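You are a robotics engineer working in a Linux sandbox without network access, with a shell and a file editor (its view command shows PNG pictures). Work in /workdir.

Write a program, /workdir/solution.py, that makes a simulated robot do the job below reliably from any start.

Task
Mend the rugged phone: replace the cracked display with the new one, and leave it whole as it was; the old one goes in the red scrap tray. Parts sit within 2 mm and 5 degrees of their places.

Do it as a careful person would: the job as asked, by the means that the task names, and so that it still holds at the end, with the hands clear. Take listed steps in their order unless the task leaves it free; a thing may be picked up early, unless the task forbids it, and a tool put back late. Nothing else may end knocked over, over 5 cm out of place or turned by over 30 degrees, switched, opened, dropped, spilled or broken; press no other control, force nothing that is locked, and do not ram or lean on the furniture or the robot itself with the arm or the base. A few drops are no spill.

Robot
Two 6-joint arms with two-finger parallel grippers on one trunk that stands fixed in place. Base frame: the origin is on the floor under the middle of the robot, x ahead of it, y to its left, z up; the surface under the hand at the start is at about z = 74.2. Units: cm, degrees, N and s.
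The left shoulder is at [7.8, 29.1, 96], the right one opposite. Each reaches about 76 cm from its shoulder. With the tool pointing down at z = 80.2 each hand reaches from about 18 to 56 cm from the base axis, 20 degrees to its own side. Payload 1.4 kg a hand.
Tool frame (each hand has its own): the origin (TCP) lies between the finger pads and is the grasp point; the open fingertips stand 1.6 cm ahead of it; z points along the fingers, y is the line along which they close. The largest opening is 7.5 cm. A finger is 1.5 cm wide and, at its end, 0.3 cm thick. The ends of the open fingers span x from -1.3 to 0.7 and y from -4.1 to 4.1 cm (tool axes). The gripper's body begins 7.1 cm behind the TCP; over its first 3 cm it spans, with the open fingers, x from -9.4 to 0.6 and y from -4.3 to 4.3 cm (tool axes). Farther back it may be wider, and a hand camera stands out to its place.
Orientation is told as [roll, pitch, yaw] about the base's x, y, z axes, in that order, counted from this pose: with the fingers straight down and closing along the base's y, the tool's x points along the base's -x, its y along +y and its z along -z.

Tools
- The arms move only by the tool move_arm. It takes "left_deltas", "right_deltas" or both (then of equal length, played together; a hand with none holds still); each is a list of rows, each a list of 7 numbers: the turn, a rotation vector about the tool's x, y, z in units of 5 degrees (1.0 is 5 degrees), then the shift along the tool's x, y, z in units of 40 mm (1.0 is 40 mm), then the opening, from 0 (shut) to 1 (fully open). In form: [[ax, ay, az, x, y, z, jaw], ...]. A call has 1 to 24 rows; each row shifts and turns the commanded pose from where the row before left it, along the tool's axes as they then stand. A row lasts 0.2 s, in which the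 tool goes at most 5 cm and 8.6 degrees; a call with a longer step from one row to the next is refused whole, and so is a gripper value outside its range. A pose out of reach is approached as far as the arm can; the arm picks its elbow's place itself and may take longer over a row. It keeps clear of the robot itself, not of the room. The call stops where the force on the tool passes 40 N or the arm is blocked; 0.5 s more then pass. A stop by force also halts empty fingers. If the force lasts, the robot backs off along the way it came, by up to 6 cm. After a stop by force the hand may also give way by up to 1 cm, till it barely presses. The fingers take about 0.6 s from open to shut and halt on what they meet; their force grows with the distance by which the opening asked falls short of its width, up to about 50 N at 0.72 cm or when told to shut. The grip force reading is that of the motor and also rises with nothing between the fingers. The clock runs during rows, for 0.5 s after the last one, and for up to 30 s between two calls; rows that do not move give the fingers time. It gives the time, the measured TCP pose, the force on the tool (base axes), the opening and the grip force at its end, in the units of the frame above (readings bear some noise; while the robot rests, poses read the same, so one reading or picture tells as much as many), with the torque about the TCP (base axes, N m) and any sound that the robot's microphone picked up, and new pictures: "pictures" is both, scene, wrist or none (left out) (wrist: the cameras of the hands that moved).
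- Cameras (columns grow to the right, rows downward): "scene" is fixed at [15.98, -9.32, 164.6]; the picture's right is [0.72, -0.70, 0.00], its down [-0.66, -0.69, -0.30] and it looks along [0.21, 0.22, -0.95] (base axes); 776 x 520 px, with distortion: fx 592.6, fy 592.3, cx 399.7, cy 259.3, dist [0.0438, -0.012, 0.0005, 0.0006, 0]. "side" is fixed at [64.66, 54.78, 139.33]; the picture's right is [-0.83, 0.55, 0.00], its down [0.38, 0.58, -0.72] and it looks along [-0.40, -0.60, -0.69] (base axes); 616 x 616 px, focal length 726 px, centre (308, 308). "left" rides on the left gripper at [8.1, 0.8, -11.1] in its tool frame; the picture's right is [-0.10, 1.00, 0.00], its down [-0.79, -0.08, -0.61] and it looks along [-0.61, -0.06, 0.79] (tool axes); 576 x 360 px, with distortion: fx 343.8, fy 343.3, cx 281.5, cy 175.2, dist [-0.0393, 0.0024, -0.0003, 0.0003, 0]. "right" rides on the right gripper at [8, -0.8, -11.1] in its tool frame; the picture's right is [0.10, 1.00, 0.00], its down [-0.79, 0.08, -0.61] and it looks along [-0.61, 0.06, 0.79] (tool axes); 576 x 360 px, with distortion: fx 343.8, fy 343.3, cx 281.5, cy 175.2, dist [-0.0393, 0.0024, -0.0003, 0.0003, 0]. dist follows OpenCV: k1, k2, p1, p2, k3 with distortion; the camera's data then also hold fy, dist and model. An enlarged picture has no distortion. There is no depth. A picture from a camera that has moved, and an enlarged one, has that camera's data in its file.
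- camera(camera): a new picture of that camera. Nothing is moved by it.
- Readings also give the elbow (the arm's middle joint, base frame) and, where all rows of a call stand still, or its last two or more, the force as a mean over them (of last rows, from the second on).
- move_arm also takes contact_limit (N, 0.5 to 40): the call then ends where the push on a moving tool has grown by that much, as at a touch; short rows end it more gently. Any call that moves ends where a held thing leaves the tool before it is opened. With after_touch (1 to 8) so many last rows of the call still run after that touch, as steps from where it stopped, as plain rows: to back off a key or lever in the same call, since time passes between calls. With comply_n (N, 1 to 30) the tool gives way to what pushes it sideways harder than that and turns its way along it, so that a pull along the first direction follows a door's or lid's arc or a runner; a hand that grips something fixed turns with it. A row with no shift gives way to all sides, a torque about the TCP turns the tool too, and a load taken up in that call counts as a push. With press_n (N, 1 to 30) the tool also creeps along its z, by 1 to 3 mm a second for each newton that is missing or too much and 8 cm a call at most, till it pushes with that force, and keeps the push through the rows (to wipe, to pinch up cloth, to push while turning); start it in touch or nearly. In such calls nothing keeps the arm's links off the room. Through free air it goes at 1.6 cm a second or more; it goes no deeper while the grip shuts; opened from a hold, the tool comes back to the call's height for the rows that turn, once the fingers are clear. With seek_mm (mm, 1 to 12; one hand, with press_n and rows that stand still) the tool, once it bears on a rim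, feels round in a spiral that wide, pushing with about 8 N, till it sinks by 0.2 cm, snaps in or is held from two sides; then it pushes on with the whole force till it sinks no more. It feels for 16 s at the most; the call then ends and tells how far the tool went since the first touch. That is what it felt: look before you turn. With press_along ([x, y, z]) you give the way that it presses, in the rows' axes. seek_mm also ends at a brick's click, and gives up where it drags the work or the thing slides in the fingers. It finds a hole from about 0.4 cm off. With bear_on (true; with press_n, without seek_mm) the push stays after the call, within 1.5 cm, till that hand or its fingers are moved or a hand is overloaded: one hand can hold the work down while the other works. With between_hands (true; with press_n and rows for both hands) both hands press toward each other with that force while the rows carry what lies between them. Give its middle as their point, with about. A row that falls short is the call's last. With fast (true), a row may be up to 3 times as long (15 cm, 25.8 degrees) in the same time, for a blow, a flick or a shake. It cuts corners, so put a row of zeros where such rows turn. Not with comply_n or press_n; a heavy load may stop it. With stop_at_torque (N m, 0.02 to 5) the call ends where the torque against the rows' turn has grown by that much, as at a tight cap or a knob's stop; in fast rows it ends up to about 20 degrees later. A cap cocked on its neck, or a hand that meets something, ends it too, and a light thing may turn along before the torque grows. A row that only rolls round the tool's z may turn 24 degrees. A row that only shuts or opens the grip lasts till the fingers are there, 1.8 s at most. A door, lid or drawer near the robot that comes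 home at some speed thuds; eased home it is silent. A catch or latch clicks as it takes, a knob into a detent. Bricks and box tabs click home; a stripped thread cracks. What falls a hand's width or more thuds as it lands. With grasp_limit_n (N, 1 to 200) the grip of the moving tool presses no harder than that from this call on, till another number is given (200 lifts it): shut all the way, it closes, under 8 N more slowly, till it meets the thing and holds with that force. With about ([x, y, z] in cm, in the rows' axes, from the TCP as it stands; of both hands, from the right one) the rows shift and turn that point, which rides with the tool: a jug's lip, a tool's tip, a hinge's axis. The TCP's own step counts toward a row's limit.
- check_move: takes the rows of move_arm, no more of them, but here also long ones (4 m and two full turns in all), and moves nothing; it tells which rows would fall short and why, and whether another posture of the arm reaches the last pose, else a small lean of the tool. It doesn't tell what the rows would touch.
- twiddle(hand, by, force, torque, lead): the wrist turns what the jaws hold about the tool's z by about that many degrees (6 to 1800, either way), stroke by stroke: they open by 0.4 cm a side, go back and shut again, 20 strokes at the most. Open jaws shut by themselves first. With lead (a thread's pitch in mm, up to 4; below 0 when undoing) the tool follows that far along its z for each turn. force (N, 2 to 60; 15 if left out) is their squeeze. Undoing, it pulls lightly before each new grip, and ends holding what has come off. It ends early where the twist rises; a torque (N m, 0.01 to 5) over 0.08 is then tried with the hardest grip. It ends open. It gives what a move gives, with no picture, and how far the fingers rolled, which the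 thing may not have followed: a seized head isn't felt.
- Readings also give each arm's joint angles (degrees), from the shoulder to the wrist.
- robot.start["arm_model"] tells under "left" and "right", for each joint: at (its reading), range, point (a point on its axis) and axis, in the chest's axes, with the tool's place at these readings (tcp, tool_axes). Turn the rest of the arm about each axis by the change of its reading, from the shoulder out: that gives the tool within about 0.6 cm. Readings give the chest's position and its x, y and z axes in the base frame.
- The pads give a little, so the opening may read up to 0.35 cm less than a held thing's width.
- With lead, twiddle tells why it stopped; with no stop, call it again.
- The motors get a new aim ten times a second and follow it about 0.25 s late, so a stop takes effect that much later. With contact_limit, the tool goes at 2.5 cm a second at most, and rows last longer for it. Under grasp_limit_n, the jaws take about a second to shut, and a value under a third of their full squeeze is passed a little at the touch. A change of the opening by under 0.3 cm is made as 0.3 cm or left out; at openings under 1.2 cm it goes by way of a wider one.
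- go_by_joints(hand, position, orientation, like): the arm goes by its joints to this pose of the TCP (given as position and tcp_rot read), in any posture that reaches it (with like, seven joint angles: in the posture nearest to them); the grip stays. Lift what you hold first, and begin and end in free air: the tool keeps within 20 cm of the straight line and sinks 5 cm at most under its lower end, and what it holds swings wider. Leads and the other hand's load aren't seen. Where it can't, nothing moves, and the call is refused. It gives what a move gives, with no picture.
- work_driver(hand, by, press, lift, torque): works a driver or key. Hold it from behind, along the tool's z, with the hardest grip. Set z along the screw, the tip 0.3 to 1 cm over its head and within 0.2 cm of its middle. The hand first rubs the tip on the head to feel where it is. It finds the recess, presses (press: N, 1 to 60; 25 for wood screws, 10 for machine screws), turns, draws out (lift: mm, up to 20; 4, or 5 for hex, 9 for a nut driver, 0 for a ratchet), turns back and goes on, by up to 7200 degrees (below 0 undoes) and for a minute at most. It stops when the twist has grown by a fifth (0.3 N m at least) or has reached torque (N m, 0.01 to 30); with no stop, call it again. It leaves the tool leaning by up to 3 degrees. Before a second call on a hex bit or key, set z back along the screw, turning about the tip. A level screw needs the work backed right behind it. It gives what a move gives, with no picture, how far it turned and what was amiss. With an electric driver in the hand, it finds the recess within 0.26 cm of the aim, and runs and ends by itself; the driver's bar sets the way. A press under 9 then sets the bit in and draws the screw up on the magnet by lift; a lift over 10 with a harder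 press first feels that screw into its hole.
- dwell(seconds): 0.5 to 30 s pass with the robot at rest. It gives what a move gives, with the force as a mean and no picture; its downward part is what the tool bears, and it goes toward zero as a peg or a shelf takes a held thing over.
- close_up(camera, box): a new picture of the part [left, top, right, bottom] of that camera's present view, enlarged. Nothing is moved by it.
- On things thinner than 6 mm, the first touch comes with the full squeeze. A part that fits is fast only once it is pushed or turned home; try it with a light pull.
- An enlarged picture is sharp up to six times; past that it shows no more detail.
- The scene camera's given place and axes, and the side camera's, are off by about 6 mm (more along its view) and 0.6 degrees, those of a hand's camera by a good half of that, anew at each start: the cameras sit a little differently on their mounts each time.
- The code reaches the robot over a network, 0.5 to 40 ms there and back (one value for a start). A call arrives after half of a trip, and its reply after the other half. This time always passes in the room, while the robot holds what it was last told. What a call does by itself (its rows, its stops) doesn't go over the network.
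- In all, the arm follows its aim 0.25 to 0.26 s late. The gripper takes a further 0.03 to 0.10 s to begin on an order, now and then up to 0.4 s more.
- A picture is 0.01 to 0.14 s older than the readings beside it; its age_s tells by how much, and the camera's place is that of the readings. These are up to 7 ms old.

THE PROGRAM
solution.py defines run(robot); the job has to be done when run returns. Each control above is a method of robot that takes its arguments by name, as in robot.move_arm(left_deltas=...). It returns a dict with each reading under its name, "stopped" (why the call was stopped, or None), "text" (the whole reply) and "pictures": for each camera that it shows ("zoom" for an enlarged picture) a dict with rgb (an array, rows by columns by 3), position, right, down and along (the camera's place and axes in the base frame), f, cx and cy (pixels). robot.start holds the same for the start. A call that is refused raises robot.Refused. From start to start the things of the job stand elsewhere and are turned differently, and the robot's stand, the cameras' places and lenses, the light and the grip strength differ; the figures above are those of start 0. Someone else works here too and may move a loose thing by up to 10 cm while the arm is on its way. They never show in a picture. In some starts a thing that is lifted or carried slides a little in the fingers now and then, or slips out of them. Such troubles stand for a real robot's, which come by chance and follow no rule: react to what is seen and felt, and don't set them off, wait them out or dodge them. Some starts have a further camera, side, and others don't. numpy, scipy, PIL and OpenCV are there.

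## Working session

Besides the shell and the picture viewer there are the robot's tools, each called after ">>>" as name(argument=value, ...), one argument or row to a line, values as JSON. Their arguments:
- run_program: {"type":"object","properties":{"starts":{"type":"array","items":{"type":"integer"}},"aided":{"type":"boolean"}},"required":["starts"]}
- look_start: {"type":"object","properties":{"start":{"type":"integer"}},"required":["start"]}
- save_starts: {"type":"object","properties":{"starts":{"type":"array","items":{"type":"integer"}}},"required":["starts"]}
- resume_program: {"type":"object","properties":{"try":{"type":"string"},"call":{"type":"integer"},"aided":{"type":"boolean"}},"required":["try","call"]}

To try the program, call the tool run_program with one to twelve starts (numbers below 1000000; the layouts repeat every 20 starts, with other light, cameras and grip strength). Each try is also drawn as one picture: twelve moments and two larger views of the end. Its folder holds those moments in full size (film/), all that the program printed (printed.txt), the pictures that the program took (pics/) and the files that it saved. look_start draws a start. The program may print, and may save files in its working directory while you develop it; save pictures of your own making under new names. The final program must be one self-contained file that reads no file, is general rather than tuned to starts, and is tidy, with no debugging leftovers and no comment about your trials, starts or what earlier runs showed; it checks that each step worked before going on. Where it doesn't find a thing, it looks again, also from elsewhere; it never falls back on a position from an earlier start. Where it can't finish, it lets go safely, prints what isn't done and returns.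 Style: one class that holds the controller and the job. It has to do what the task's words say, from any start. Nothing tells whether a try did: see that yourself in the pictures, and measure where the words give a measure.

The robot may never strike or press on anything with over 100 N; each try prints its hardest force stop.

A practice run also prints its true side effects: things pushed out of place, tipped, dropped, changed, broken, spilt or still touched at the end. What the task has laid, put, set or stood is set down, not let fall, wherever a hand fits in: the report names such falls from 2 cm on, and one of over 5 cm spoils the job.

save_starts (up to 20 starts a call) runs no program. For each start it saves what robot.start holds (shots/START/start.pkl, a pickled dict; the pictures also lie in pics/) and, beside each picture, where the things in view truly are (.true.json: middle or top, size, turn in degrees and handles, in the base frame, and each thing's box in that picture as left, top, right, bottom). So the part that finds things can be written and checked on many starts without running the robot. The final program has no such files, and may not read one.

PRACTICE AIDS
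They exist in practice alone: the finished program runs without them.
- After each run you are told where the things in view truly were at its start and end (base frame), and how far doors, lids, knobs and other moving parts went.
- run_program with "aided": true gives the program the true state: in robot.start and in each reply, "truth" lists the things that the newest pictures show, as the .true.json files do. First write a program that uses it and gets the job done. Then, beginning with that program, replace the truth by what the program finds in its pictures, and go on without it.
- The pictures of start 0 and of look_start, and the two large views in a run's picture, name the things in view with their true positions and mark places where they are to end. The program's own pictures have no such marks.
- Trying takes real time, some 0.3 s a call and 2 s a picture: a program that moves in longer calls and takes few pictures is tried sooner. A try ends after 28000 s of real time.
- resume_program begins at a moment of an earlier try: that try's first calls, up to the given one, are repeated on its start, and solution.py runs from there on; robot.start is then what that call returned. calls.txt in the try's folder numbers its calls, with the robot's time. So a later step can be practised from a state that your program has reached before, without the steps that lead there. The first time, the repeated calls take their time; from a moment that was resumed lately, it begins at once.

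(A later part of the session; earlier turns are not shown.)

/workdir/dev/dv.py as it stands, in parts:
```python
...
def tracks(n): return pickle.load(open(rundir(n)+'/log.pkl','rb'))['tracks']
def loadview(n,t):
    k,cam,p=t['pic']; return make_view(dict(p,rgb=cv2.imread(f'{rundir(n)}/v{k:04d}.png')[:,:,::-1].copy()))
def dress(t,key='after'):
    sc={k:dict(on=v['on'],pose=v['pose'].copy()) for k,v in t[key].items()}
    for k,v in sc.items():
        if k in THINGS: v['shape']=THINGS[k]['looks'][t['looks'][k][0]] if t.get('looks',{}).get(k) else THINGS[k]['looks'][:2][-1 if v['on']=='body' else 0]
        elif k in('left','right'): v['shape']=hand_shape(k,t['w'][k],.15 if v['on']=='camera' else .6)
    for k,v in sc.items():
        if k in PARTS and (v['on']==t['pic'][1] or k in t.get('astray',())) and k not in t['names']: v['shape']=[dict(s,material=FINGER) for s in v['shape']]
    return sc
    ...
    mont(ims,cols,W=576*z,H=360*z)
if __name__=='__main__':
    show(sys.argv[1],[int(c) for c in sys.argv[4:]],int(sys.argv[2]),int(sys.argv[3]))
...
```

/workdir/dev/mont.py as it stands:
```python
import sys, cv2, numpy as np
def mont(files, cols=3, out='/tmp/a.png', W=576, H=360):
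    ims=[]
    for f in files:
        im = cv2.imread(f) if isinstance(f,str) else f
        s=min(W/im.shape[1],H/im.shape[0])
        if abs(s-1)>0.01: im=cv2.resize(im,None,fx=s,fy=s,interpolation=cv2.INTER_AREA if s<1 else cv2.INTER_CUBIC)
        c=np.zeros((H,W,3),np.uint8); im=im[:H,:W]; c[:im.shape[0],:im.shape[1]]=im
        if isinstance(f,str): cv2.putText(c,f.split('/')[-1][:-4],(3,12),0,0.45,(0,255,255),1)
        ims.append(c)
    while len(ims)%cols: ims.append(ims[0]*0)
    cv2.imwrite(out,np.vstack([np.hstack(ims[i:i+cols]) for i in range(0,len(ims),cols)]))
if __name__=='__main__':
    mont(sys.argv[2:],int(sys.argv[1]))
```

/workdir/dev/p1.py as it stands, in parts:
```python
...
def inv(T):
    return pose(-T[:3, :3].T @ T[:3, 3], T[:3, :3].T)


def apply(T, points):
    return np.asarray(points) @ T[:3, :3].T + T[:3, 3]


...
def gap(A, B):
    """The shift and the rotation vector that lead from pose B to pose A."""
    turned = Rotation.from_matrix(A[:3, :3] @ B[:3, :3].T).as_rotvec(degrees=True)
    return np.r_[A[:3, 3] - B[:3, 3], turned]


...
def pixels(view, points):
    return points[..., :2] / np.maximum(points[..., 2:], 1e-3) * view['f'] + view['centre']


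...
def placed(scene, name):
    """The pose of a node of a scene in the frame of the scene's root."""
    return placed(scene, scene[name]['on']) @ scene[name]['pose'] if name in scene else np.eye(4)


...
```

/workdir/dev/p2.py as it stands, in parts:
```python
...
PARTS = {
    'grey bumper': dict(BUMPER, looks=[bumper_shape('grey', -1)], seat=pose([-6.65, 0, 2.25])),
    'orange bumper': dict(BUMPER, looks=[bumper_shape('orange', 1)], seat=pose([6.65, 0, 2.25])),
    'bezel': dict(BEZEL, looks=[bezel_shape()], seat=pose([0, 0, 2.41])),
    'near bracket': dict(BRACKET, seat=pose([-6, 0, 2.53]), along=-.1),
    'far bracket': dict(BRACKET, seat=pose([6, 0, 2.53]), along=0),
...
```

```bash
cd /workdir; grep -v " see " runs/052_start83/dev.txt | cut -c1-170 | sed -n 1,150p
```

```text
[0] ===== find_phone t=0
[6]   seek fixture [37.14  9.55 74.2   0.52] tilt [0. 0.]
[6] ===== find_others t=6
[8]   seek tray [ 37.43 -13.02  74.2    0.3 ] tilt [0. 0.]
[10]   seek new display [28.51 27.3  75.3  40.61] tilt [0. 0.]
[10] ===== get_ready right t=6
[14]   calibrate right [-0.02 -0.37 13.22]
[16] ===== get_ready left t=20
[20] TROUBLE in calibrate the left fingers do not show clearly
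[26]   calibrate left [-0.25  0.01 14.25]
[29] ===== keep_room t=37
[33] CHECK right hand would fall short: row 2, 3, 4 (row 2: joint 6 at its end (1 is at the shoulder); short by 7.8 cm and 23.0 degrees; no clear posture reaches the last
[36] CHECK right hand would fall short: row 3 (row 3: the arm would meet the other arm; short by 5.3 cm and 0.0 degrees; no clear posture reaches the last pose from here;
[37] CHECK right hand would fall short: row 2, 3, 4 (row 2: joint 6 at its end (1 is at the shoulder); short by 9.5 cm and 26.0 degrees; no clear posture reaches the last
[37]   plan_pull bezel at 6.0 lean 1 hold 2.4 strength 9.4 q [ 49.  42. 124. -39.  99.  83.] apart 1.1
[37] =====  grey bumper t=37
[40] CHECK left hand would fall short: row 1, 2, 3, 4 (row 1: the arm would meet the robot's body; short by 3.7 cm and 3.0 degrees; no clear posture reaches the last pose
[41] CHECK left hand would fall short: row 1, 2, 3, 4 (row 1: the arm would meet the robot's body; short by 3.7 cm and 3.0 degrees; no clear posture reaches the last pose
[43] CHECK left hand would fall short: row 1, 2, 3, 4 (row 1: the arm would meet the robot's body; short by 3.4 cm and 3.0 degrees; no clear posture reaches the last pose
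[45] CHECK left hand would fall short: row 1, 2, 3, 4 (row 1: the arm would meet the robot's body; short by 3.6 cm and 3.0 degrees; no clear posture reaches the last pose
[45]   plan_pull grey bumper at -0.3 lean 19 hold -0.2 strength 13.0 q [33. 58. 94. -5. 37. 60.] apart 2.2
[68]   grasp grey bumper w=6.55 lean 19 held [ 0.04 -0.   -0.08 -0.17 -0.16  0.  ]
[74]   hold_down tip [-0.24  0.48  2.95] want [-0.17  0.4   2.95] F [-1.4, -2.3, 12.0]
[75] HEARD pop
[92]   lay grey bumper [43.8  25.6  74.2   0.52] -> [43.18 25.72 74.2   0.41]
[92] =====  orange bumper t=145
[96]   plan_pull orange bumper at 0.0 lean 1 hold 3.5 strength 8.9 q [ 45.  46. 124. -44.  65. -99.] apart 2.5
[126]   grasp orange bumper w=6.55 lean 1 held [ 0.12 -0.    0.07  0.6  -0.64  0.  ]
[132]   hold_down tip [3.79 0.69 2.91] want [3.47 0.31 2.95] F [-0.3, -0.9, 6.7]
[133] HEARD pop
[150]   lay orange bumper [40.2  35.2  74.2   0.52] -> [39.89 35.16 74.08  0.41]
[150] =====  bezel t=232
[155] CHECK right hand would fall short: row 2 (row 2: joint 4 at its end (1 is at the shoulder); short by 0.5 cm and 1.0 degrees; another posture of the arm reaches the 
[156] CHECK right hand would fall short: row 2, 3, 4 (row 2: joint 6 at its end (1 is at the shoulder); short by 9.4 cm and 27.0 degrees; no clear posture reaches the las
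[156]   plan_pull bezel at 6.0 lean 0 hold -0.4 strength 13.0 q [ 68.  48. 114. -31. 125. -58.] apart 3.9
[176]   grasp bezel w=5.95 lean 0 held [-0.05  0.   -0.07 -0.15  0.09 -0.  ]
[181] CHECK right hand would fall short: row 7, 8 (row 7: the arm would meet the robot's body; short by 0.3 cm and 1.0 degrees; no clear posture reaches the last pose fro
[182] CHECK right hand would fall short: row 7 (row 7: the arm would meet the robot's body; short by 0.3 cm and 1.0 degrees; no clear posture reaches the last pose from h
[184]   hold_down tip [-0.07  0.71  2.94] want [-0.41  0.42  2.95] F [-0.5, 0.1, 7.1]
[185] HEARD pop
[203]   lay bezel [26.4  -0.8  74.2   0.52] -> [26.47 -0.76 74.18  0.39]
[203] =====  near bracket t=312
[216]   grasp near bracket w=4.29 lean 0 held [ 0.06  0.   -0.02 -0.3  -0.75 -0.  ]
[232]   lay near bracket [44.4  34.   74.2   0.52] -> [44.21 34.14 74.2   1.02]
[232] =====  far bracket t=343
[243]   grasp far bracket w=4.29 lean 0 held [-0.04 -0.   -0.09  0.23 -0.03 -0.  ]
[255]   lay far bracket [39.   26.8  74.2   0.52] -> [38.77 26.79 74.13  0.79]
[255] ===== scrap cracked display t=369
[278]   grasp cracked display w=4.9 lean 15 held [ 0.02 -0.   -0.01  0.06 -0.11  0.  ]
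[291]   lay cracked display [ 37.35 -13.54  73.98   0.14] -> [ 36.82 -13.87  74.03   0.58]
[293] =====  new display t=414
[312]   grasp new display w=4.9 lean 0 held [-0.01  0.    0.05 -0.26 -0.24 -0.  ]
[314]   measure_hold new display [-2.93 -0.01  1.77]
[321]   align new display [0. 0.] -> [-0.06  0.  ]
[322]   lower new display [-0.11  0.04 -0.03  0.1   0.26 -0.03]
[323]   sits new display False [-0.11  0.02 -0.01  0.03  0.21 -0.  ]
[328]   align new display [0. 0.] -> [-0.    0.03]
[329]   lower new display [-0.07  0.04 -0.1   0.08  0.36  0.18]
[330]   sits new display True [-0.06  0.03 -0.02  0.12  0.32  0.2 ]
[334]   sits new display True [-0.05  0.   -0.   -0.   -0.03 -0.09]
[334] =====  far bracket t=449
[360]   grasp far bracket w=4.29 lean 0 held [ 0.04  0.   -0.09  0.14  0.54 -0.  ]
[362]   measure_hold far bracket [-0.    0.01  1.78]
[371]   align far bracket [0. 0.] -> [0.02 0.01]
[372]   lower far bracket [-0.   -0.    0.11 -0.1   0.09  0.02]
[373]   sits far bracket False [-0.02 -0.06  0.2  -0.2   0.04 -0.04]
[380]   align far bracket [0. 0.] -> [-0.01  0.03]
[381]   lower far bracket [ 0.05  0.    0.05  0.15 -0.06  0.04]
[382]   sits far bracket True [ 0.11 -0.02  0.11  0.11 -0.13  0.08]
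[386]   lose far bracket [43.39  9.6  76.75  0.52]
[386] TROUBLE in expect the far bracket was not where it had been
[397]   seek far bracket [43.18  9.59 76.7   0.28] tilt [-0.38 14.08]
[418]   grasp far bracket w=4.29 lean 10 held [-0.16  0.   -0.06  0.43  1.29 -0.  ]
[431]   lay far bracket [35.4  36.4  74.2   0.52] -> [34.97 36.42 73.99  0.39]
[455]   grasp far bracket w=4.31 lean 0 held [-0.21  0.   -0.1  -0.3   1.18  0.  ]
[457]   measure_hold far bracket [ 0.27 -0.    1.76]
[464]   align far bracket [0. 0.] -> [-0.01 -0.01]
[465]   lower far bracket [-0.03 -0.    0.14  0.01  0.13  0.06]
[466]   sits far bracket False [ 0.05 -0.05  0.18  0.03 -0.1   0.14]
[484]   align far bracket [0. 0.] -> [ 0.01 -0.03]
[485]   lower far bracket [ 0.02 -0.04  0.1  -0.11 -0.    0.05]
[486]   sits far bracket False [ 0.16 -0.08  0.1  -0.18 -0.25  0.12]
[490]   align far bracket [0.07 0.  ] -> [0.09 0.01]
[491]   lower far bracket [-0.02  0.07  0.07 -0.07  0.06 -0.2 ]
[492]   sits far bracket False [ 0.03  0.02  0.19 -0.08 -0.09 -0.03]
[500]   align far bracket [-0.07  0.  ] -> [0.01 0.04]
[501]   lower far bracket [ 0.05  0.02 -0.06  0.22 -0.08  0.01]
[502]   sits far bracket False [ 0.14 -0.04  0.07  0.12 -0.35  0.18]
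[506]   align far bracket [ 0.   -0.06] -> [-0.01 -0.05]
[507]   lower far bracket [-0.07 -0.03  0.15  0.    0.22 -0.04]
[508]   sits far bracket False [-0.05 -0.05  0.15  0.04  0.24  0.14]
[513]   align far bracket [0.   0.06] -> [-0.03  0.  ]
[514]   lower far bracket [-0.07  0.02  0.09 -0.01 -0.04 -0.43]
[515]   sits far bracket False [-0.14 -0.01  0.16 -0.07 -0.23 -0.4 ]
[519]   align far bracket [0.14 0.  ] -> [ 0.2  -0.03]
[520]   lower far bracket [ 0.08  0.03 -0.29  0.2   0.95 -0.02]
[521]   sits far bracket False [ 0.19 -0.04 -0.17  0.12  0.6   0.01]
[525]   align far bracket [-0.14  0.  ] -> [-0.1  0. ]
[526]   lower far bracket [-0.16  0.02  0.07 -0.12  0.17 -0.02]
[527]   sits far bracket False [-0.86  0.02 -0.35 -0.23  0.62  0.15]
[527] TROUBLE in fit the far bracket does not go into its seat
[533]   measure_hold far bracket [0.3  0.01 1.71]
[541]   align far bracket [0. 0.] -> [-0.   -0.05]
[542]   lower far bracket [-0.08 -0.    0.26  0.17  0.22 -0.35]
[543]   sits far bracket False [-0.21  0.02  0.28  0.2  -0.08 -0.28]
[548]   align far bracket [0. 0.] -> [0.04 0.01]
[549]   lower far bracket [ 0.03  0.02 -0.04  0.2   0.42 -0.02]
[550]   sits far bracket True [ 0.13 -0.02 -0.04  0.14  0.25 -0.07]
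[554]   sits far bracket True [-0.05 -0.01 -0.   -0.03 -0.03  0.1 ]
[554] =====  near bracket t=657
[579]   grasp near bracket w=4.29 lean 0 held [ 0.25  0.   -0.04  0.07 -0.18  0.  ]
[581]   measure_hold near bracket [-0.32  0.    1.73]
[589]   align near bracket [0. 0.] -> [-0.01 -0.05]
[590]   lower near bracket [-0.01 -0.03 -0.04  0.02 -0.33 -0.52]
[591]   sits near bracket True [ 0.09 -0.07 -0.    0.01 -0.21 -0.57]
[595]   sits near bracket True [ 0.01 -0.05  0.01  0.07 -0.01 -0.35]
[595] =====  bezel t=694
[610]   lose bezel [26.52 -0.74 74.2   0.58]
[610] TROUBLE in expect the bezel was not where it had been
[617]   seek bezel [26.45 -0.82 74.26  0.39] tilt [-0.36  0.32]
[629]   lose bezel [26.72 -0.79 74.2   0.56]
[629] TROUBLE in expect the bezel was not where it had been
[636]   seek bezel [26.46 -0.76 74.26  0.14] tilt [-0.44  0.26]
[650]   lose bezel [26.45 -0.76 74.2   0.08]
[650] TROUBLE in expect the bezel was not where it had been
[657]   seek bezel [26.46 -0.75 74.26  0.05] tilt [-0.35  0.31]
[677] REACH as the arm can: row 1 (row 1: the arm would meet the robot's body; short by 0.4 cm and 0.0 degrees)
right_position: [27.42, -36.44, 94.28]
right_tcp_r
[679] TROUBLE in grasp a pose was out of reach of the left arm
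[686]   seek bezel [26.45 -0.75 74.25  0.06] tilt [-0.39  0.27]
[703]   lose bezel [27.59 -0.74 74.2  -0.02]
[703] TROUBLE in expect the bezel was not where it had been
[710]   seek bezel [26.46 -0.69 74.25 -0.2 ] tilt [-0.32  0.3 ]
[715]   lose bezel [26.59 -0.75 74.2  -0.35]
[715] TROUBLE in expect the bezel was not where it had been
[722]   seek bezel [26.46 -0.69 74.26 -0.2 ] tilt [-0.34  0.3 ]
[727]   lose bezel [26.32 -0.75 74.2  -0.42]
[727] TROUBLE in expect the bezel was not where it had been
[734]   seek bezel [26.46 -0.69 74.25 -0.2 ] tilt [-0.31  0.3 ]
[739]   lose bezel [26.63 -0.71 74.2  -0.25]
[739] TROUBLE in expect the bezel was not where it had been
[746]   seek bezel [26.46 -0.69 74.26 -0.2 ] tilt [-0.35  0.31]
[751]   lose bezel [26.78 -0.73 74.2  -0.17]
[751] TROUBLE in expect the bezel was not where it had been
[751] ===== withdraw t=888
```

```bash
cd /workdir; grep -v " see " runs/052_start84/dev.txt | cut -c1-200 | sed -n 30,130p
```

```text
[133]   plan_pull bezel at 6.0 lean 0 hold -0.5 strength 13.0 q [ 68.  49. 110. -26. 128. -52.] apart 3.8
[154]   grasp bezel w=5.96 lean 0 held [ 0.07  0.    0.09  0.2  -0.34 -0.  ]
[160]   hold_down tip [-0.17  0.64  2.77] want [-0.5   0.31  2.95] F [-0.3, -1.4, 10.1]
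[161] HEARD pop
[179]   lay bezel [28.2  26.8  74.2  -0.32] -> [27.84 27.01 73.99 -0.37]
[179] =====  near bracket t=284
[192]   grasp near bracket w=4.3 lean 0 held [-0.09  0.   -0.04  0.07  0.22 -0.  ]
[204]   lay near bracket [25.2  19.   74.2  -0.32] -> [24.46 19.27 74.2  -1.35]
[204] =====  far bracket t=310
[215]   grasp far bracket w=4.3 lean 0 held [ 0.02  0.   -0.06 -0.08  0.15  0.  ]
[228]   lay far bracket [34.8  35.2  74.2  -0.32] -> [34.34 35.18 74.16 -0.37]
[228] ===== scrap cracked display t=337
[250]   grasp cracked display w=5.02 lean 5 held [ 0.15  0.    0.08 -1.31 -1.84  0.  ]
[263]   lay cracked display [ 37.88 -12.63  74.26  -0.67] -> [ 37.7  -12.76  74.24  -0.8 ]
[266] =====  new display t=385
[277]   grasp new display w=4.91 lean 0 held [-0.04  0.   -0.11 -0.11  0.34 -0.  ]
[279]   measure_hold new display [-2.96  0.01  1.88]
[287]   align new display [0. 0.] -> [0.   0.05]
[288]   lower new display [-0.05  0.09 -0.07  0.32 -0.21  0.22]
[289]   sits new display True [-0.05  0.05  0.02  0.26 -0.36  0.19]
[293]   sits new display True [-0.06  0.02 -0.01  0.03  0.21 -0.11]
[293] =====  far bracket t=411
[318]   grasp far bracket w=4.3 lean 0 held [ 0.24  0.   -0.11 -0.3   0.3  -0.  ]
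[320]   measure_hold far bracket [-0.22  0.    1.8 ]
[326]   align far bracket [0. 0.] -> [ 0.03 -0.01]
[327]   lower far bracket [ 0.03 -0.01  0.12  0.18  0.25 -0.18]
[328]   sits far bracket False [ 0.05 -0.02  0.15  0.19  0.25 -0.2 ]
[335]   align far bracket [0. 0.] -> [ 0.03 -0.04]
[336]   lower far bracket [-0.01 -0.02  0.    0.02 -0.13  0.14]
[337]   sits far bracket False [ 0.04 -0.04  0.17 -0.06 -0.32  0.06]
[340]   align far bracket [0.07 0.  ] -> [ 0.04 -0.03]
[341]   lower far bracket [ 0.   -0.01  0.02  0.05 -0.26 -0.22]
[342]   sits far bracket False [ 0.05 -0.03  0.14  0.04 -0.34 -0.12]
[346]   align far bracket [-0.07  0.  ] -> [-0.04  0.02]
[347]   lower far bracket [-0.01  0.03  0.08  0.13 -0.14 -0.01]
[348]   sits far bracket False [ 0.02 -0.01  0.16  0.07 -0.31  0.02]
[357]   align far bracket [ 0.   -0.06] -> [ 0.   -0.03]
[358]   lower far bracket [-0.09  0.01 -0.02  0.47  0.03  0.06]
[359]   sits far bracket False [ 0.01 -0.04  0.17  0.27 -0.17  0.02]
[364]   align far bracket [0.   0.06] -> [0.03 0.01]
[365]   lower far bracket [ 0.01  0.02  0.02  0.24 -0.29 -0.23]
[366]   sits far bracket False [ 0.05  0.01  0.14  0.12 -0.4  -0.31]
[376]   align far bracket [0.14 0.  ] -> [0.16 0.01]
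[377]   lower far bracket [ 0.07  0.06 -0.05  0.31 -0.15 -0.37]
[378]   sits far bracket True [ 0.05  0.02  0.09  0.13  4.62 -0.17]
[382]   sits far bracket True [ 0.02  0.04  0.    0.05 -0.04 -0.46]
[382] =====  near bracket t=484
[403]   grasp near bracket w=4.3 lean 0 held [-0.14  0.   -0.14  0.21  0.85 -0.  ]
[405]   measure_hold near bracket [0.06 0.   1.75]
[418]   align near bracket [0. 0.] -> [ 0.06 -0.07]
[419]   lower near bracket [ 0.11 -0.02  0.22 -0.64 -0.6   0.28]
[420]   sits near bracket False [ 0.13 -0.13  0.3  -0.72 -0.63  0.3 ]
[423]   align near bracket [0. 0.] -> [0.07 0.03]
[424]   lower near bracket [ 0.1  -0.    0.27 -0.33 -0.29 -0.37]
[425]   sits near bracket False [ 0.11 -0.03  0.27 -0.33 -0.27 -0.23]
[428]   align near bracket [0.07 0.  ] -> [ 0.09 -0.02]
[429]   lower near bracket [ 0.13 -0.04  0.26 -0.16 -0.03 -0.08]
[430]   sits near bracket False [ 0.07 -0.01  0.26 -0.09  0.08 -0.09]
[434]   align near bracket [-0.07  0.  ] -> [-0.04  0.03]
[435]   lower near bracket [ 0.11 -0.08  0.21 -0.74 -0.74  0.09]
[436]   sits near bracket False [ 0.22 -0.16  0.26 -0.88 -0.98  0.08]
[439]   align near bracket [ 0.   -0.06] -> [-0.01 -0.02]
[440]   lower near bracket [-0.   -0.02  0.19 -0.26  0.03  0.1 ]
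[441]   sits near bracket False [-0.04 -0.01  0.12 -0.21  0.19  0.08]
[444]   align near bracket [0.   0.06] -> [0.05 0.05]
[445]   lower near bracket [ 0.04  0.06  0.16  0.04 -0.14 -0.1 ]
[446]   sits near bracket True [ 0.    0.06  0.08 -0.02  0.09 -0.12]
[450]   lose near bracket [31.9   9.64 76.75 -0.18]
[450] TROUBLE in expect the near bracket was not where it had been
[461]   seek near bracket [31.06  9.66 76.85  0.5 ] tilt [2.36 2.25]
[469] REACH as the arm can: row 1 (row 1: the arm would meet the robot's body; short by 0.0 cm and 3.0 degrees)
right_position: [27.37, -36.52, 95.14]
right_tcp_r
[472] TROUBLE in grasp a pose was out of reach of the left arm
[483]   seek near bracket [31.06  9.66 76.84  0.41] tilt [2.19 1.81]
[490] REACH as the arm can: row 1 (row 1: the arm would meet the robot's body; short by 0.0 cm and 5.0 degrees)
right_position: [27.39, -36.58, 95.2]
right_tcp_ro
[493] TROUBLE in grasp a pose was out of reach of the left arm
[504]   seek near bracket [31.06  9.65 76.8  -0.48] tilt [-0.92  3.87]
[511] REACH as the arm can: row 1 (row 1: the arm would meet the robot's body; short by 0.1 cm and 4.0 degrees)
right_position: [27.38, -36.58, 95.21]
right_tcp_r
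[514] TROUBLE in grasp a pose was out of reach of the left arm
[525]   seek near bracket [31.15  9.64 76.93  0.27] tilt [  2.24 -19.19]
[525] TROUBLE in take the near bracket is out of reach
[533]   seek near bracket [31.16  9.65 76.89  0.54] tilt [ 2.52 -7.77]
[541]   lose near bracket [31.19  9.65 76.75  0.8 ]
[541] TROUBLE in expect the near bracket was not where it had been
[552]   seek near bracket [31.05  9.66 76.84  0.3 ] tilt [1.96 3.1 ]
[559] REACH as the arm can: row 1 (row 1: the arm would meet the robot's body; short by 0.1 cm and 5.0 degrees)
right_position: [27.48, -36.6, 95.32]
right_tcp_ro
[562] TROUBLE in grasp a pose was out of reach of the left arm
[573]   seek near bracket [31.15  9.64 76.94  0.37] tilt [  2.4  -19.53]
[573] TROUBLE in take the near bracket is out of reach
[581]   seek near bracket [31.04  9.65 76.86  0.48] tilt [2.17 4.17]
[588] REACH as the arm can: row 1 (row 1: the arm would meet the robot's body; short by 0.0 cm and 4.0 degrees)
right_position: [27.56, -36.66, 95.42]
right_tcp_r
[591] TROUBLE in grasp a pose was out of reach of the left arm
```

```bash
cd /workdir; rm -f /tmp/a.png; sed -n '/^\[403\]/,/^\[461\]/p' runs/052_start84/dev.txt | cut -c1-150 | head -90; python3 dev/dv.py 52:84 1 3 405 418 420 425 436 441 444 446 450
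```

```text
[403]   grasp near bracket w=4.3 lean 0 held [-0.14  0.   -0.14  0.21  0.85 -0.  ]
[405]    see l near br s0.4 0.99 near [ 0.02  0.01  0.08  0.19 -0.07 -0.07]
[405]   measure_hold near bracket [0.06 0.   1.75]
[408]    see l fixture s1.5 0.97 slack[ 0.11 -0.2   0.14 -0.05  0.63  0.16]
[408]    see l near br s0 0.87 near [ 0.01 -0.    0.01  0.02 -0.06 -0.  ]
[413]    see l fixture s0 0.98 slack[ 0.04 -0.04 -0.03 -0.03  0.1   0.02]
[413]    see l near br s0 0.86 near [ 0.02  0.   -0.02 -0.    0.03  0.01]
[415]    see l fixture s0 0.97 slack[ 0.   -0.01 -0.01  0.07  0.02 -0.01]
[415]    see l near br s0 0.91 near [ 0.02 -0.   -0.02  0.01  0.01  0.  ]
[418]    see l fixture s0 0.99 slack[-0.02 -0.01  0.01 -0.01 -0.02 -0.07]
[418]    see l near br s0 0.89 near [ 0.01 -0.   -0.02  0.01 -0.   -0.  ]
[418]   align near bracket [0. 0.] -> [ 0.06 -0.07]
[419]   lower near bracket [ 0.11 -0.02  0.22 -0.64 -0.6   0.28]
[420]    see l fixture s0 0.97 slack[ 0.02  0.1   0.09 -0.07  0.03  0.01]
[420]    see l near br s0 0.99 near [ 0.01 -0.   -0.01 -0.01  0.01  0.  ]
[420]   sits near bracket False [ 0.13 -0.13  0.3  -0.72 -0.63  0.3 ]
[423]    see l fixture s0 0.98 slack[-0.   -0.06 -0.01  0.02  0.03 -0.12]
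[423]    see l near br s0 0.90 near [ 0.01  0.   -0.02 -0.01 -0.01  0.01]
[423]   align near bracket [0. 0.] -> [0.07 0.03]
[424]   lower near bracket [ 0.1  -0.    0.27 -0.33 -0.29 -0.37]
[425]    see l fixture s0 0.98 slack[0.   0.03 0.01 0.01 0.01 0.14]
[425]    see l near br s0 0.96 near [ 0.   -0.   -0.   -0.    0.03 -0.  ]
[425]   sits near bracket False [ 0.11 -0.03  0.27 -0.33 -0.27 -0.23]
[428]    see l fixture s0 0.98 slack[ 0.04  0.04  0.03 -0.16  0.1  -0.08]
[428]    see l near br s0 0.87 near [ 0.01  0.   -0.01 -0.01 -0.02  0.01]
[428]   align near bracket [0.07 0.  ] -> [ 0.09 -0.02]
[429]   lower near bracket [ 0.13 -0.04  0.26 -0.16 -0.03 -0.08]
[430]    see l fixture s0 0.99 slack[-0.06 -0.04 -0.    0.08 -0.11 -0.01]
[430]    see l near br s0 0.97 near [ 0.    0.    0.   -0.01  0.01 -0.01]
[430]   sits near bracket False [ 0.07 -0.01  0.26 -0.09  0.08 -0.09]
[434]    see l fixture s0 0.98 slack[-0.08 -0.08 -0.08  0.16 -0.22  0.  ]
[434]    see l near br s0 0.91 near [ 0.   -0.   -0.01  0.02 -0.01 -0.01]
[434]   align near bracket [-0.07  0.  ] -> [-0.04  0.03]
[435]   lower near bracket [ 0.11 -0.08  0.21 -0.74 -0.74  0.09]
[436]    see l fixture s0 0.99 slack[ 0.1   0.07  0.05 -0.14  0.22  0.01]
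[436]    see l near br s0 0.93 near [ 0.    0.   -0.   -0.   -0.03 -0.01]
[436]   sits near bracket False [ 0.22 -0.16  0.26 -0.88 -0.98  0.08]
[439]    see l fixture s0 0.98 slack[ 0.03 -0.01  0.08 -0.01  0.04  0.02]
[439]    see l near br s0 0.87 near [ 0.   -0.   -0.01 -0.   -0.02 -0.  ]
[439]   align near bracket [ 0.   -0.06] -> [-0.01 -0.02]
[440]   lower near bracket [-0.   -0.02  0.19 -0.26  0.03  0.1 ]
[441]    see l fixture s0 0.98 slack[-0.04 -0.01 -0.05  0.04 -0.16 -0.02]
[441]    see l near br s0 0.82 near [ 0.01 -0.   -0.01  0.02  0.   -0.01]
[441]   sits near bracket False [-0.04 -0.01  0.12 -0.21  0.19  0.08]
[444]    see l fixture s0 0.97 slack[ 0.06  0.03  0.07 -0.04  0.2  -0.06]
[444]    see l near br s0 0.83 near [ 0.   -0.   -0.    0.01 -0.02 -0.  ]
[444]   align near bracket [0.   0.06] -> [0.05 0.05]
[445]   lower near bracket [ 0.04  0.06  0.16  0.04 -0.14 -0.1 ]
[446]    see l fixture s0 0.98 slack[-0.05  0.   -0.09 -0.04 -0.24 -0.02]
[446]    see l near br s0 0.92 near [ 0.02  0.    0.01 -0.02 -0.   -0.01]
[446]   sits near bracket True [ 0.    0.06  0.08 -0.02  0.09 -0.12]
[450]    see l fixture s0.8 0.82 slack[-0.07 -0.01 -0.17  0.1  -0.14 -0.13] near [ 0.13  0.02  0.02 -0.    0.03 -0.01]
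[450]    see l near br s0 0.18
[450]    see l near br s0 0.08
[450]    see l near br s1.2 0.60 near [-0.67 -0.   -0.02  0.29 -3.16  0.07]
[450]    see l near br s1.2 0.48 near [-0.64  0.   -0.08 -0.04 -1.52 -0.19]
[450]   lose near bracket [31.9   9.64 76.75 -0.18]
[450] TROUBLE in expect the near bracket was not where it had been
[457]    see s near br s1.5 0.24 near [ 1.01 -0.18 -0.32  2.66  0.02 -1.22]
[457]    see s near br s1.5 0.21 near [-0.6   0.03  0.28  0.17  0.09 -0.03]
[457]    see s near br s1.5 0.24 near [ 1.01 -0.18 -0.32  2.66  0.02 -1.22]
[457]    see s near br s1.5 0.21 near [-0.6   0.03  0.28  0.17  0.09 -0.03]
[457]    see s near br s1.5 0.22 near [-0.78 -0.06 -0.32 -0.11  0.07 -0.03]
[457]    see s near br s1.5 0.32 near [ 0.15 -0.12  0.34  2.95  1.03  1.16]
[457]    see s near br s1.5 0.06 near [-0.96 -0.03 -0.63 -0.31  0.4   0.85]
[457]    see s near br s1.5 0.20 near [-0.15 -0.35 -0.46 -0.99 -0.42 -0.57]
[457]    see s near br s1.5 0.07 near [-0.79 -0.1  -0.32  0.36  0.56 -0.82]
[457]    see s near br s1.5 0.19 near [-0.13 -0.49 -0.1   0.62 -0.48  1.03]
[458]    see s near br s1.5 0.16 near [-1.1   0.28 -0.2   0.55 -0.15  5.61]
[458]    see s near br s1.5 0.13 near [-0.94 -0.04 -0.32 -0.22 -0.27  1.75]
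[458]    see s near br s1.5 0.16 near [-1.1   0.28 -0.2   0.55 -0.15  5.61]
[458]    see s near br s1.5 0.13 near [-0.94 -0.04 -0.32 -0.22 -0.27  1.75]
[458]    see s near br s1.5 0.16 near [-1.1   0.28 -0.2   0.55 -0.15  5.61]
[458]    see s near br s1.5 0.13 near [-0.94 -0.04 -0.32 -0.22 -0.27  1.75]
[458]    see s near br s1.5 0.23 near [-1.41  0.25 -0.18  1.09 -0.54 -3.38]
[458]    see s near br s1.5 0.27 near [-0.29  0.07 -0.03  0.3  -0.24 -3.68]
[458]    see s near br s1.5 0.11 near [-0.92 -0.61 -0.35  0.76  0.68  1.34]
[458]    see s near br s1.5 0.12 near [-0.64 -0.55 -0.11  0.36  0.52  0.97]
[459]    see s near br s1.5 0.09 near [ 0.46 -0.35  0.07 -0.11  0.72 -0.6 ]
[459]    see s near br s1.5 0.19 near [ 0.31 -0.7   0.13  1.05 -1.56  1.66]
[459]    see s near br s1.5 0.08 near [-0.01 -0.1  -0.02  0.49  0.26 -4.53]
[459]    see s near br s1.5 0.22 near [ 0.24 -0.7   0.09  0.68 -0.09 -0.25]
[459]    see s near br s1.5 0.09 near [ 0.5  -1.49 -0.2  -0.57  0.15 -1.79]
[459]    see s near br s1.5 0.22 near [ 0.18 -0.67  0.06 -0.44  0.84 -0.07]
[459]    see s near br s1.5 0.11 near [ 0.13 -0.1   0.1   0.22  0.11  0.98]
[459]    see s near br s1.5 0.22 near [ 0.07 -0.71 -0.19  0.33 -2.89  0.01]
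[459]    see s near br s1.5 0.06 near [-0.46 -0.62  0.2  -0.02 -0.9  -1.33]
[459]    see s near br s1.5 0.29 near [-0.34 -0.49 -0.1   0.19  2.8  -0.97]
[460]    see s near br s1.5 0.33 near [-0.34  0.26 -0.04  0.7   0.62 -2.42]
[460]    see s near br s1.5 0.26 near [-0.02  0.56  0.2   0.18 -1.28 -2.72]
```

View /tmp/a.png

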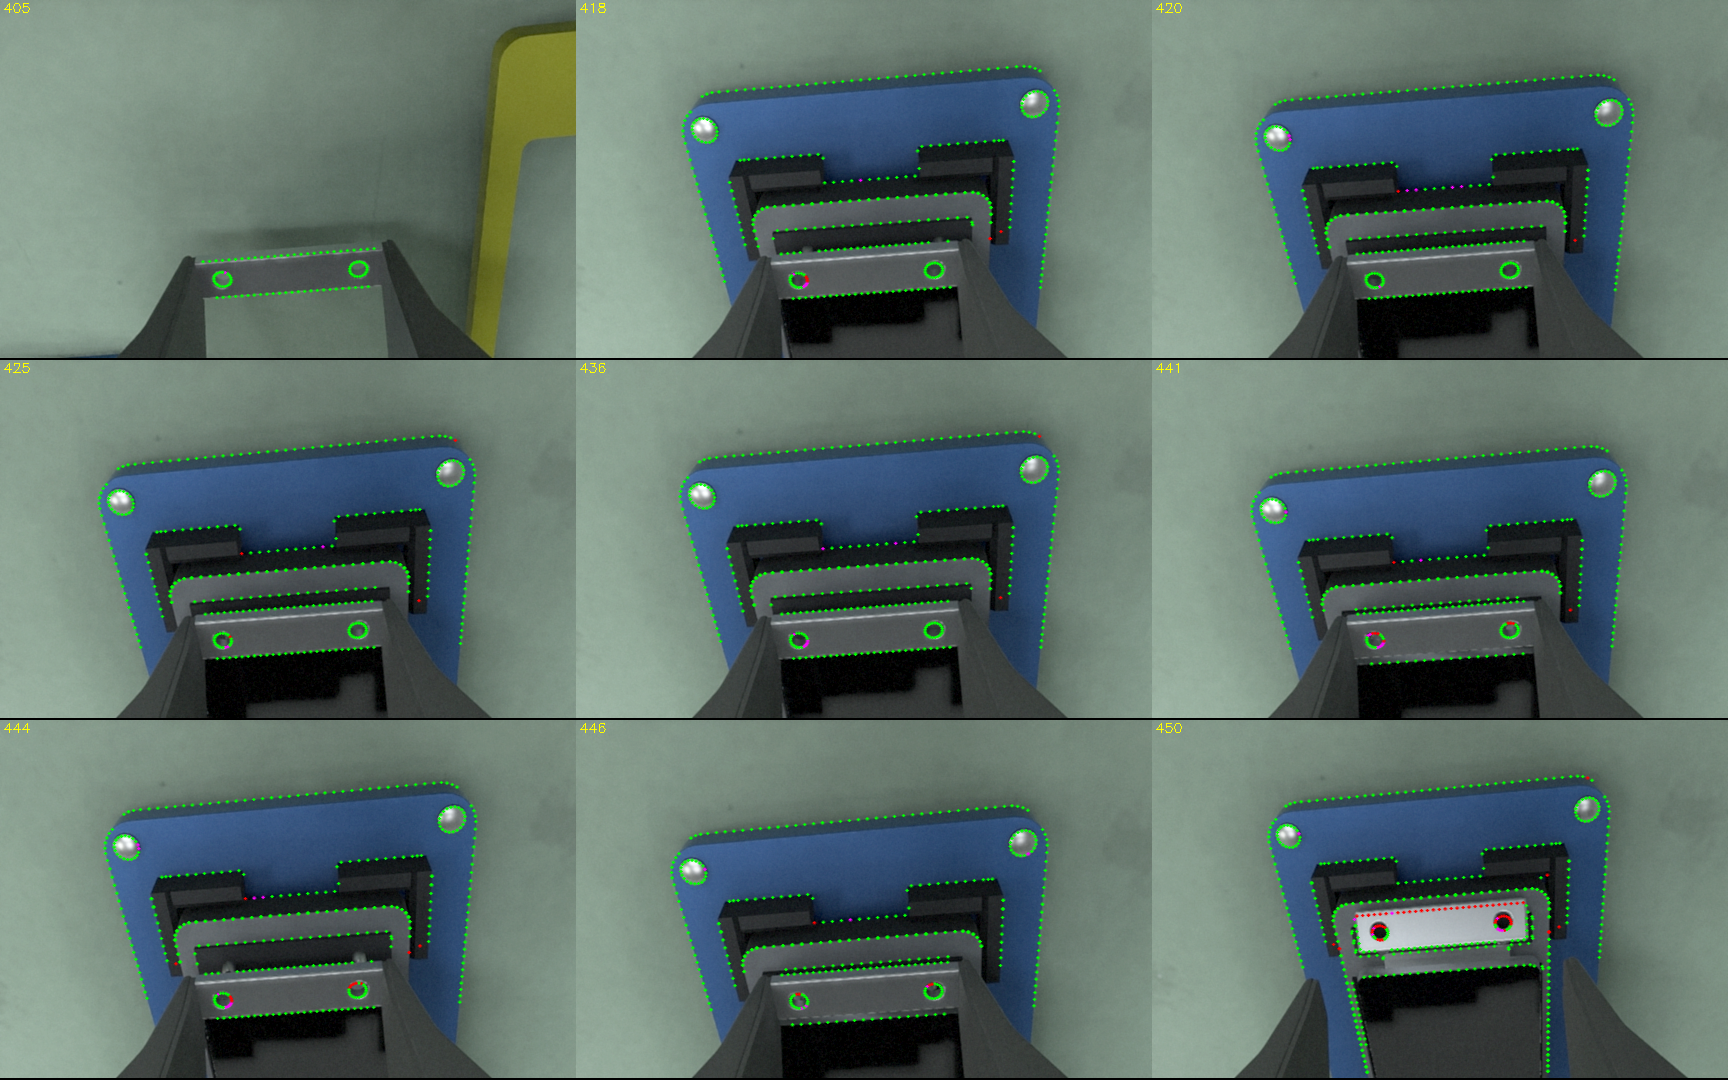

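```bash
cd /workdir; cat > dev/pegs.py <<'EOF'
import sys; sys.argv,args=sys.argv[:1],sys.argv[1:]
exec(open('/workdir/dev/dv.py').read().replace("if __name__=='__main__':","if 0:"))
run=args[0]; name=args[1]+' bracket'; T=tracks(run); ims=[]
for c in map(int,args[2:]):
    t=[t for t in T if t['pic'][0]==c][-1]; v=loadview(run,t); sc=dress(t); B=placed(sc,name); P=placed(sc,'body'); sx=PARTS[name]['seat'][0,3]
    mid=pixels(v,apply(B,[0,0,.39])); z=4; W,H=220,90
    M=np.array([[z,0,-z*(mid[0]-W/2)],[0,z,-z*(mid[1]-H*.6)]])
    im=cv2.warpAffine((255*np.clip(v['rgb'][:,:,::-1]/170,0,1)**.7).astype(np.uint8),M,(W*z,H*z),flags=cv2.INTER_CUBIC)
    def dot(p,col): u=M@np.r_[pixels(v,p),1]; cv2.circle(im,tuple(np.round(u*16).astype(int)),24,col,-1,cv2.LINE_AA,4)
    for b in(1,-1):
        dot(apply(P,[sx,b*1.6,2.86]),(0,0,255)); dot(apply(P,[sx,b*1.6,2.55]),(255,0,255))
        for a in range(0,360,60): dot(apply(B,[.205*np.cos(np.radians(a)),b*1.6+.205*np.sin(np.radians(a)),.39]),(0,255,0))
        for x in(-.52,.52): dot(apply(B,[x,b*2.,.39]),(0,255,255)); dot(apply(B,[x,b*.5,.39]),(0,255,255))
    off=gap(inv(P@PARTS[name]['seat'])@B,np.eye(4)); cv2.putText(im,f'{c} {off}',(3,16),0,.6,(0,255,255),1); ims.append(im)
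mont(ims,2,W=880,H=360)
EOF
rm -f /tmp/a.png; python3 dev/pegs.py 52:84 near 408 418 420 425 430 436 441 444 446 450
```

```text
(no output)
```

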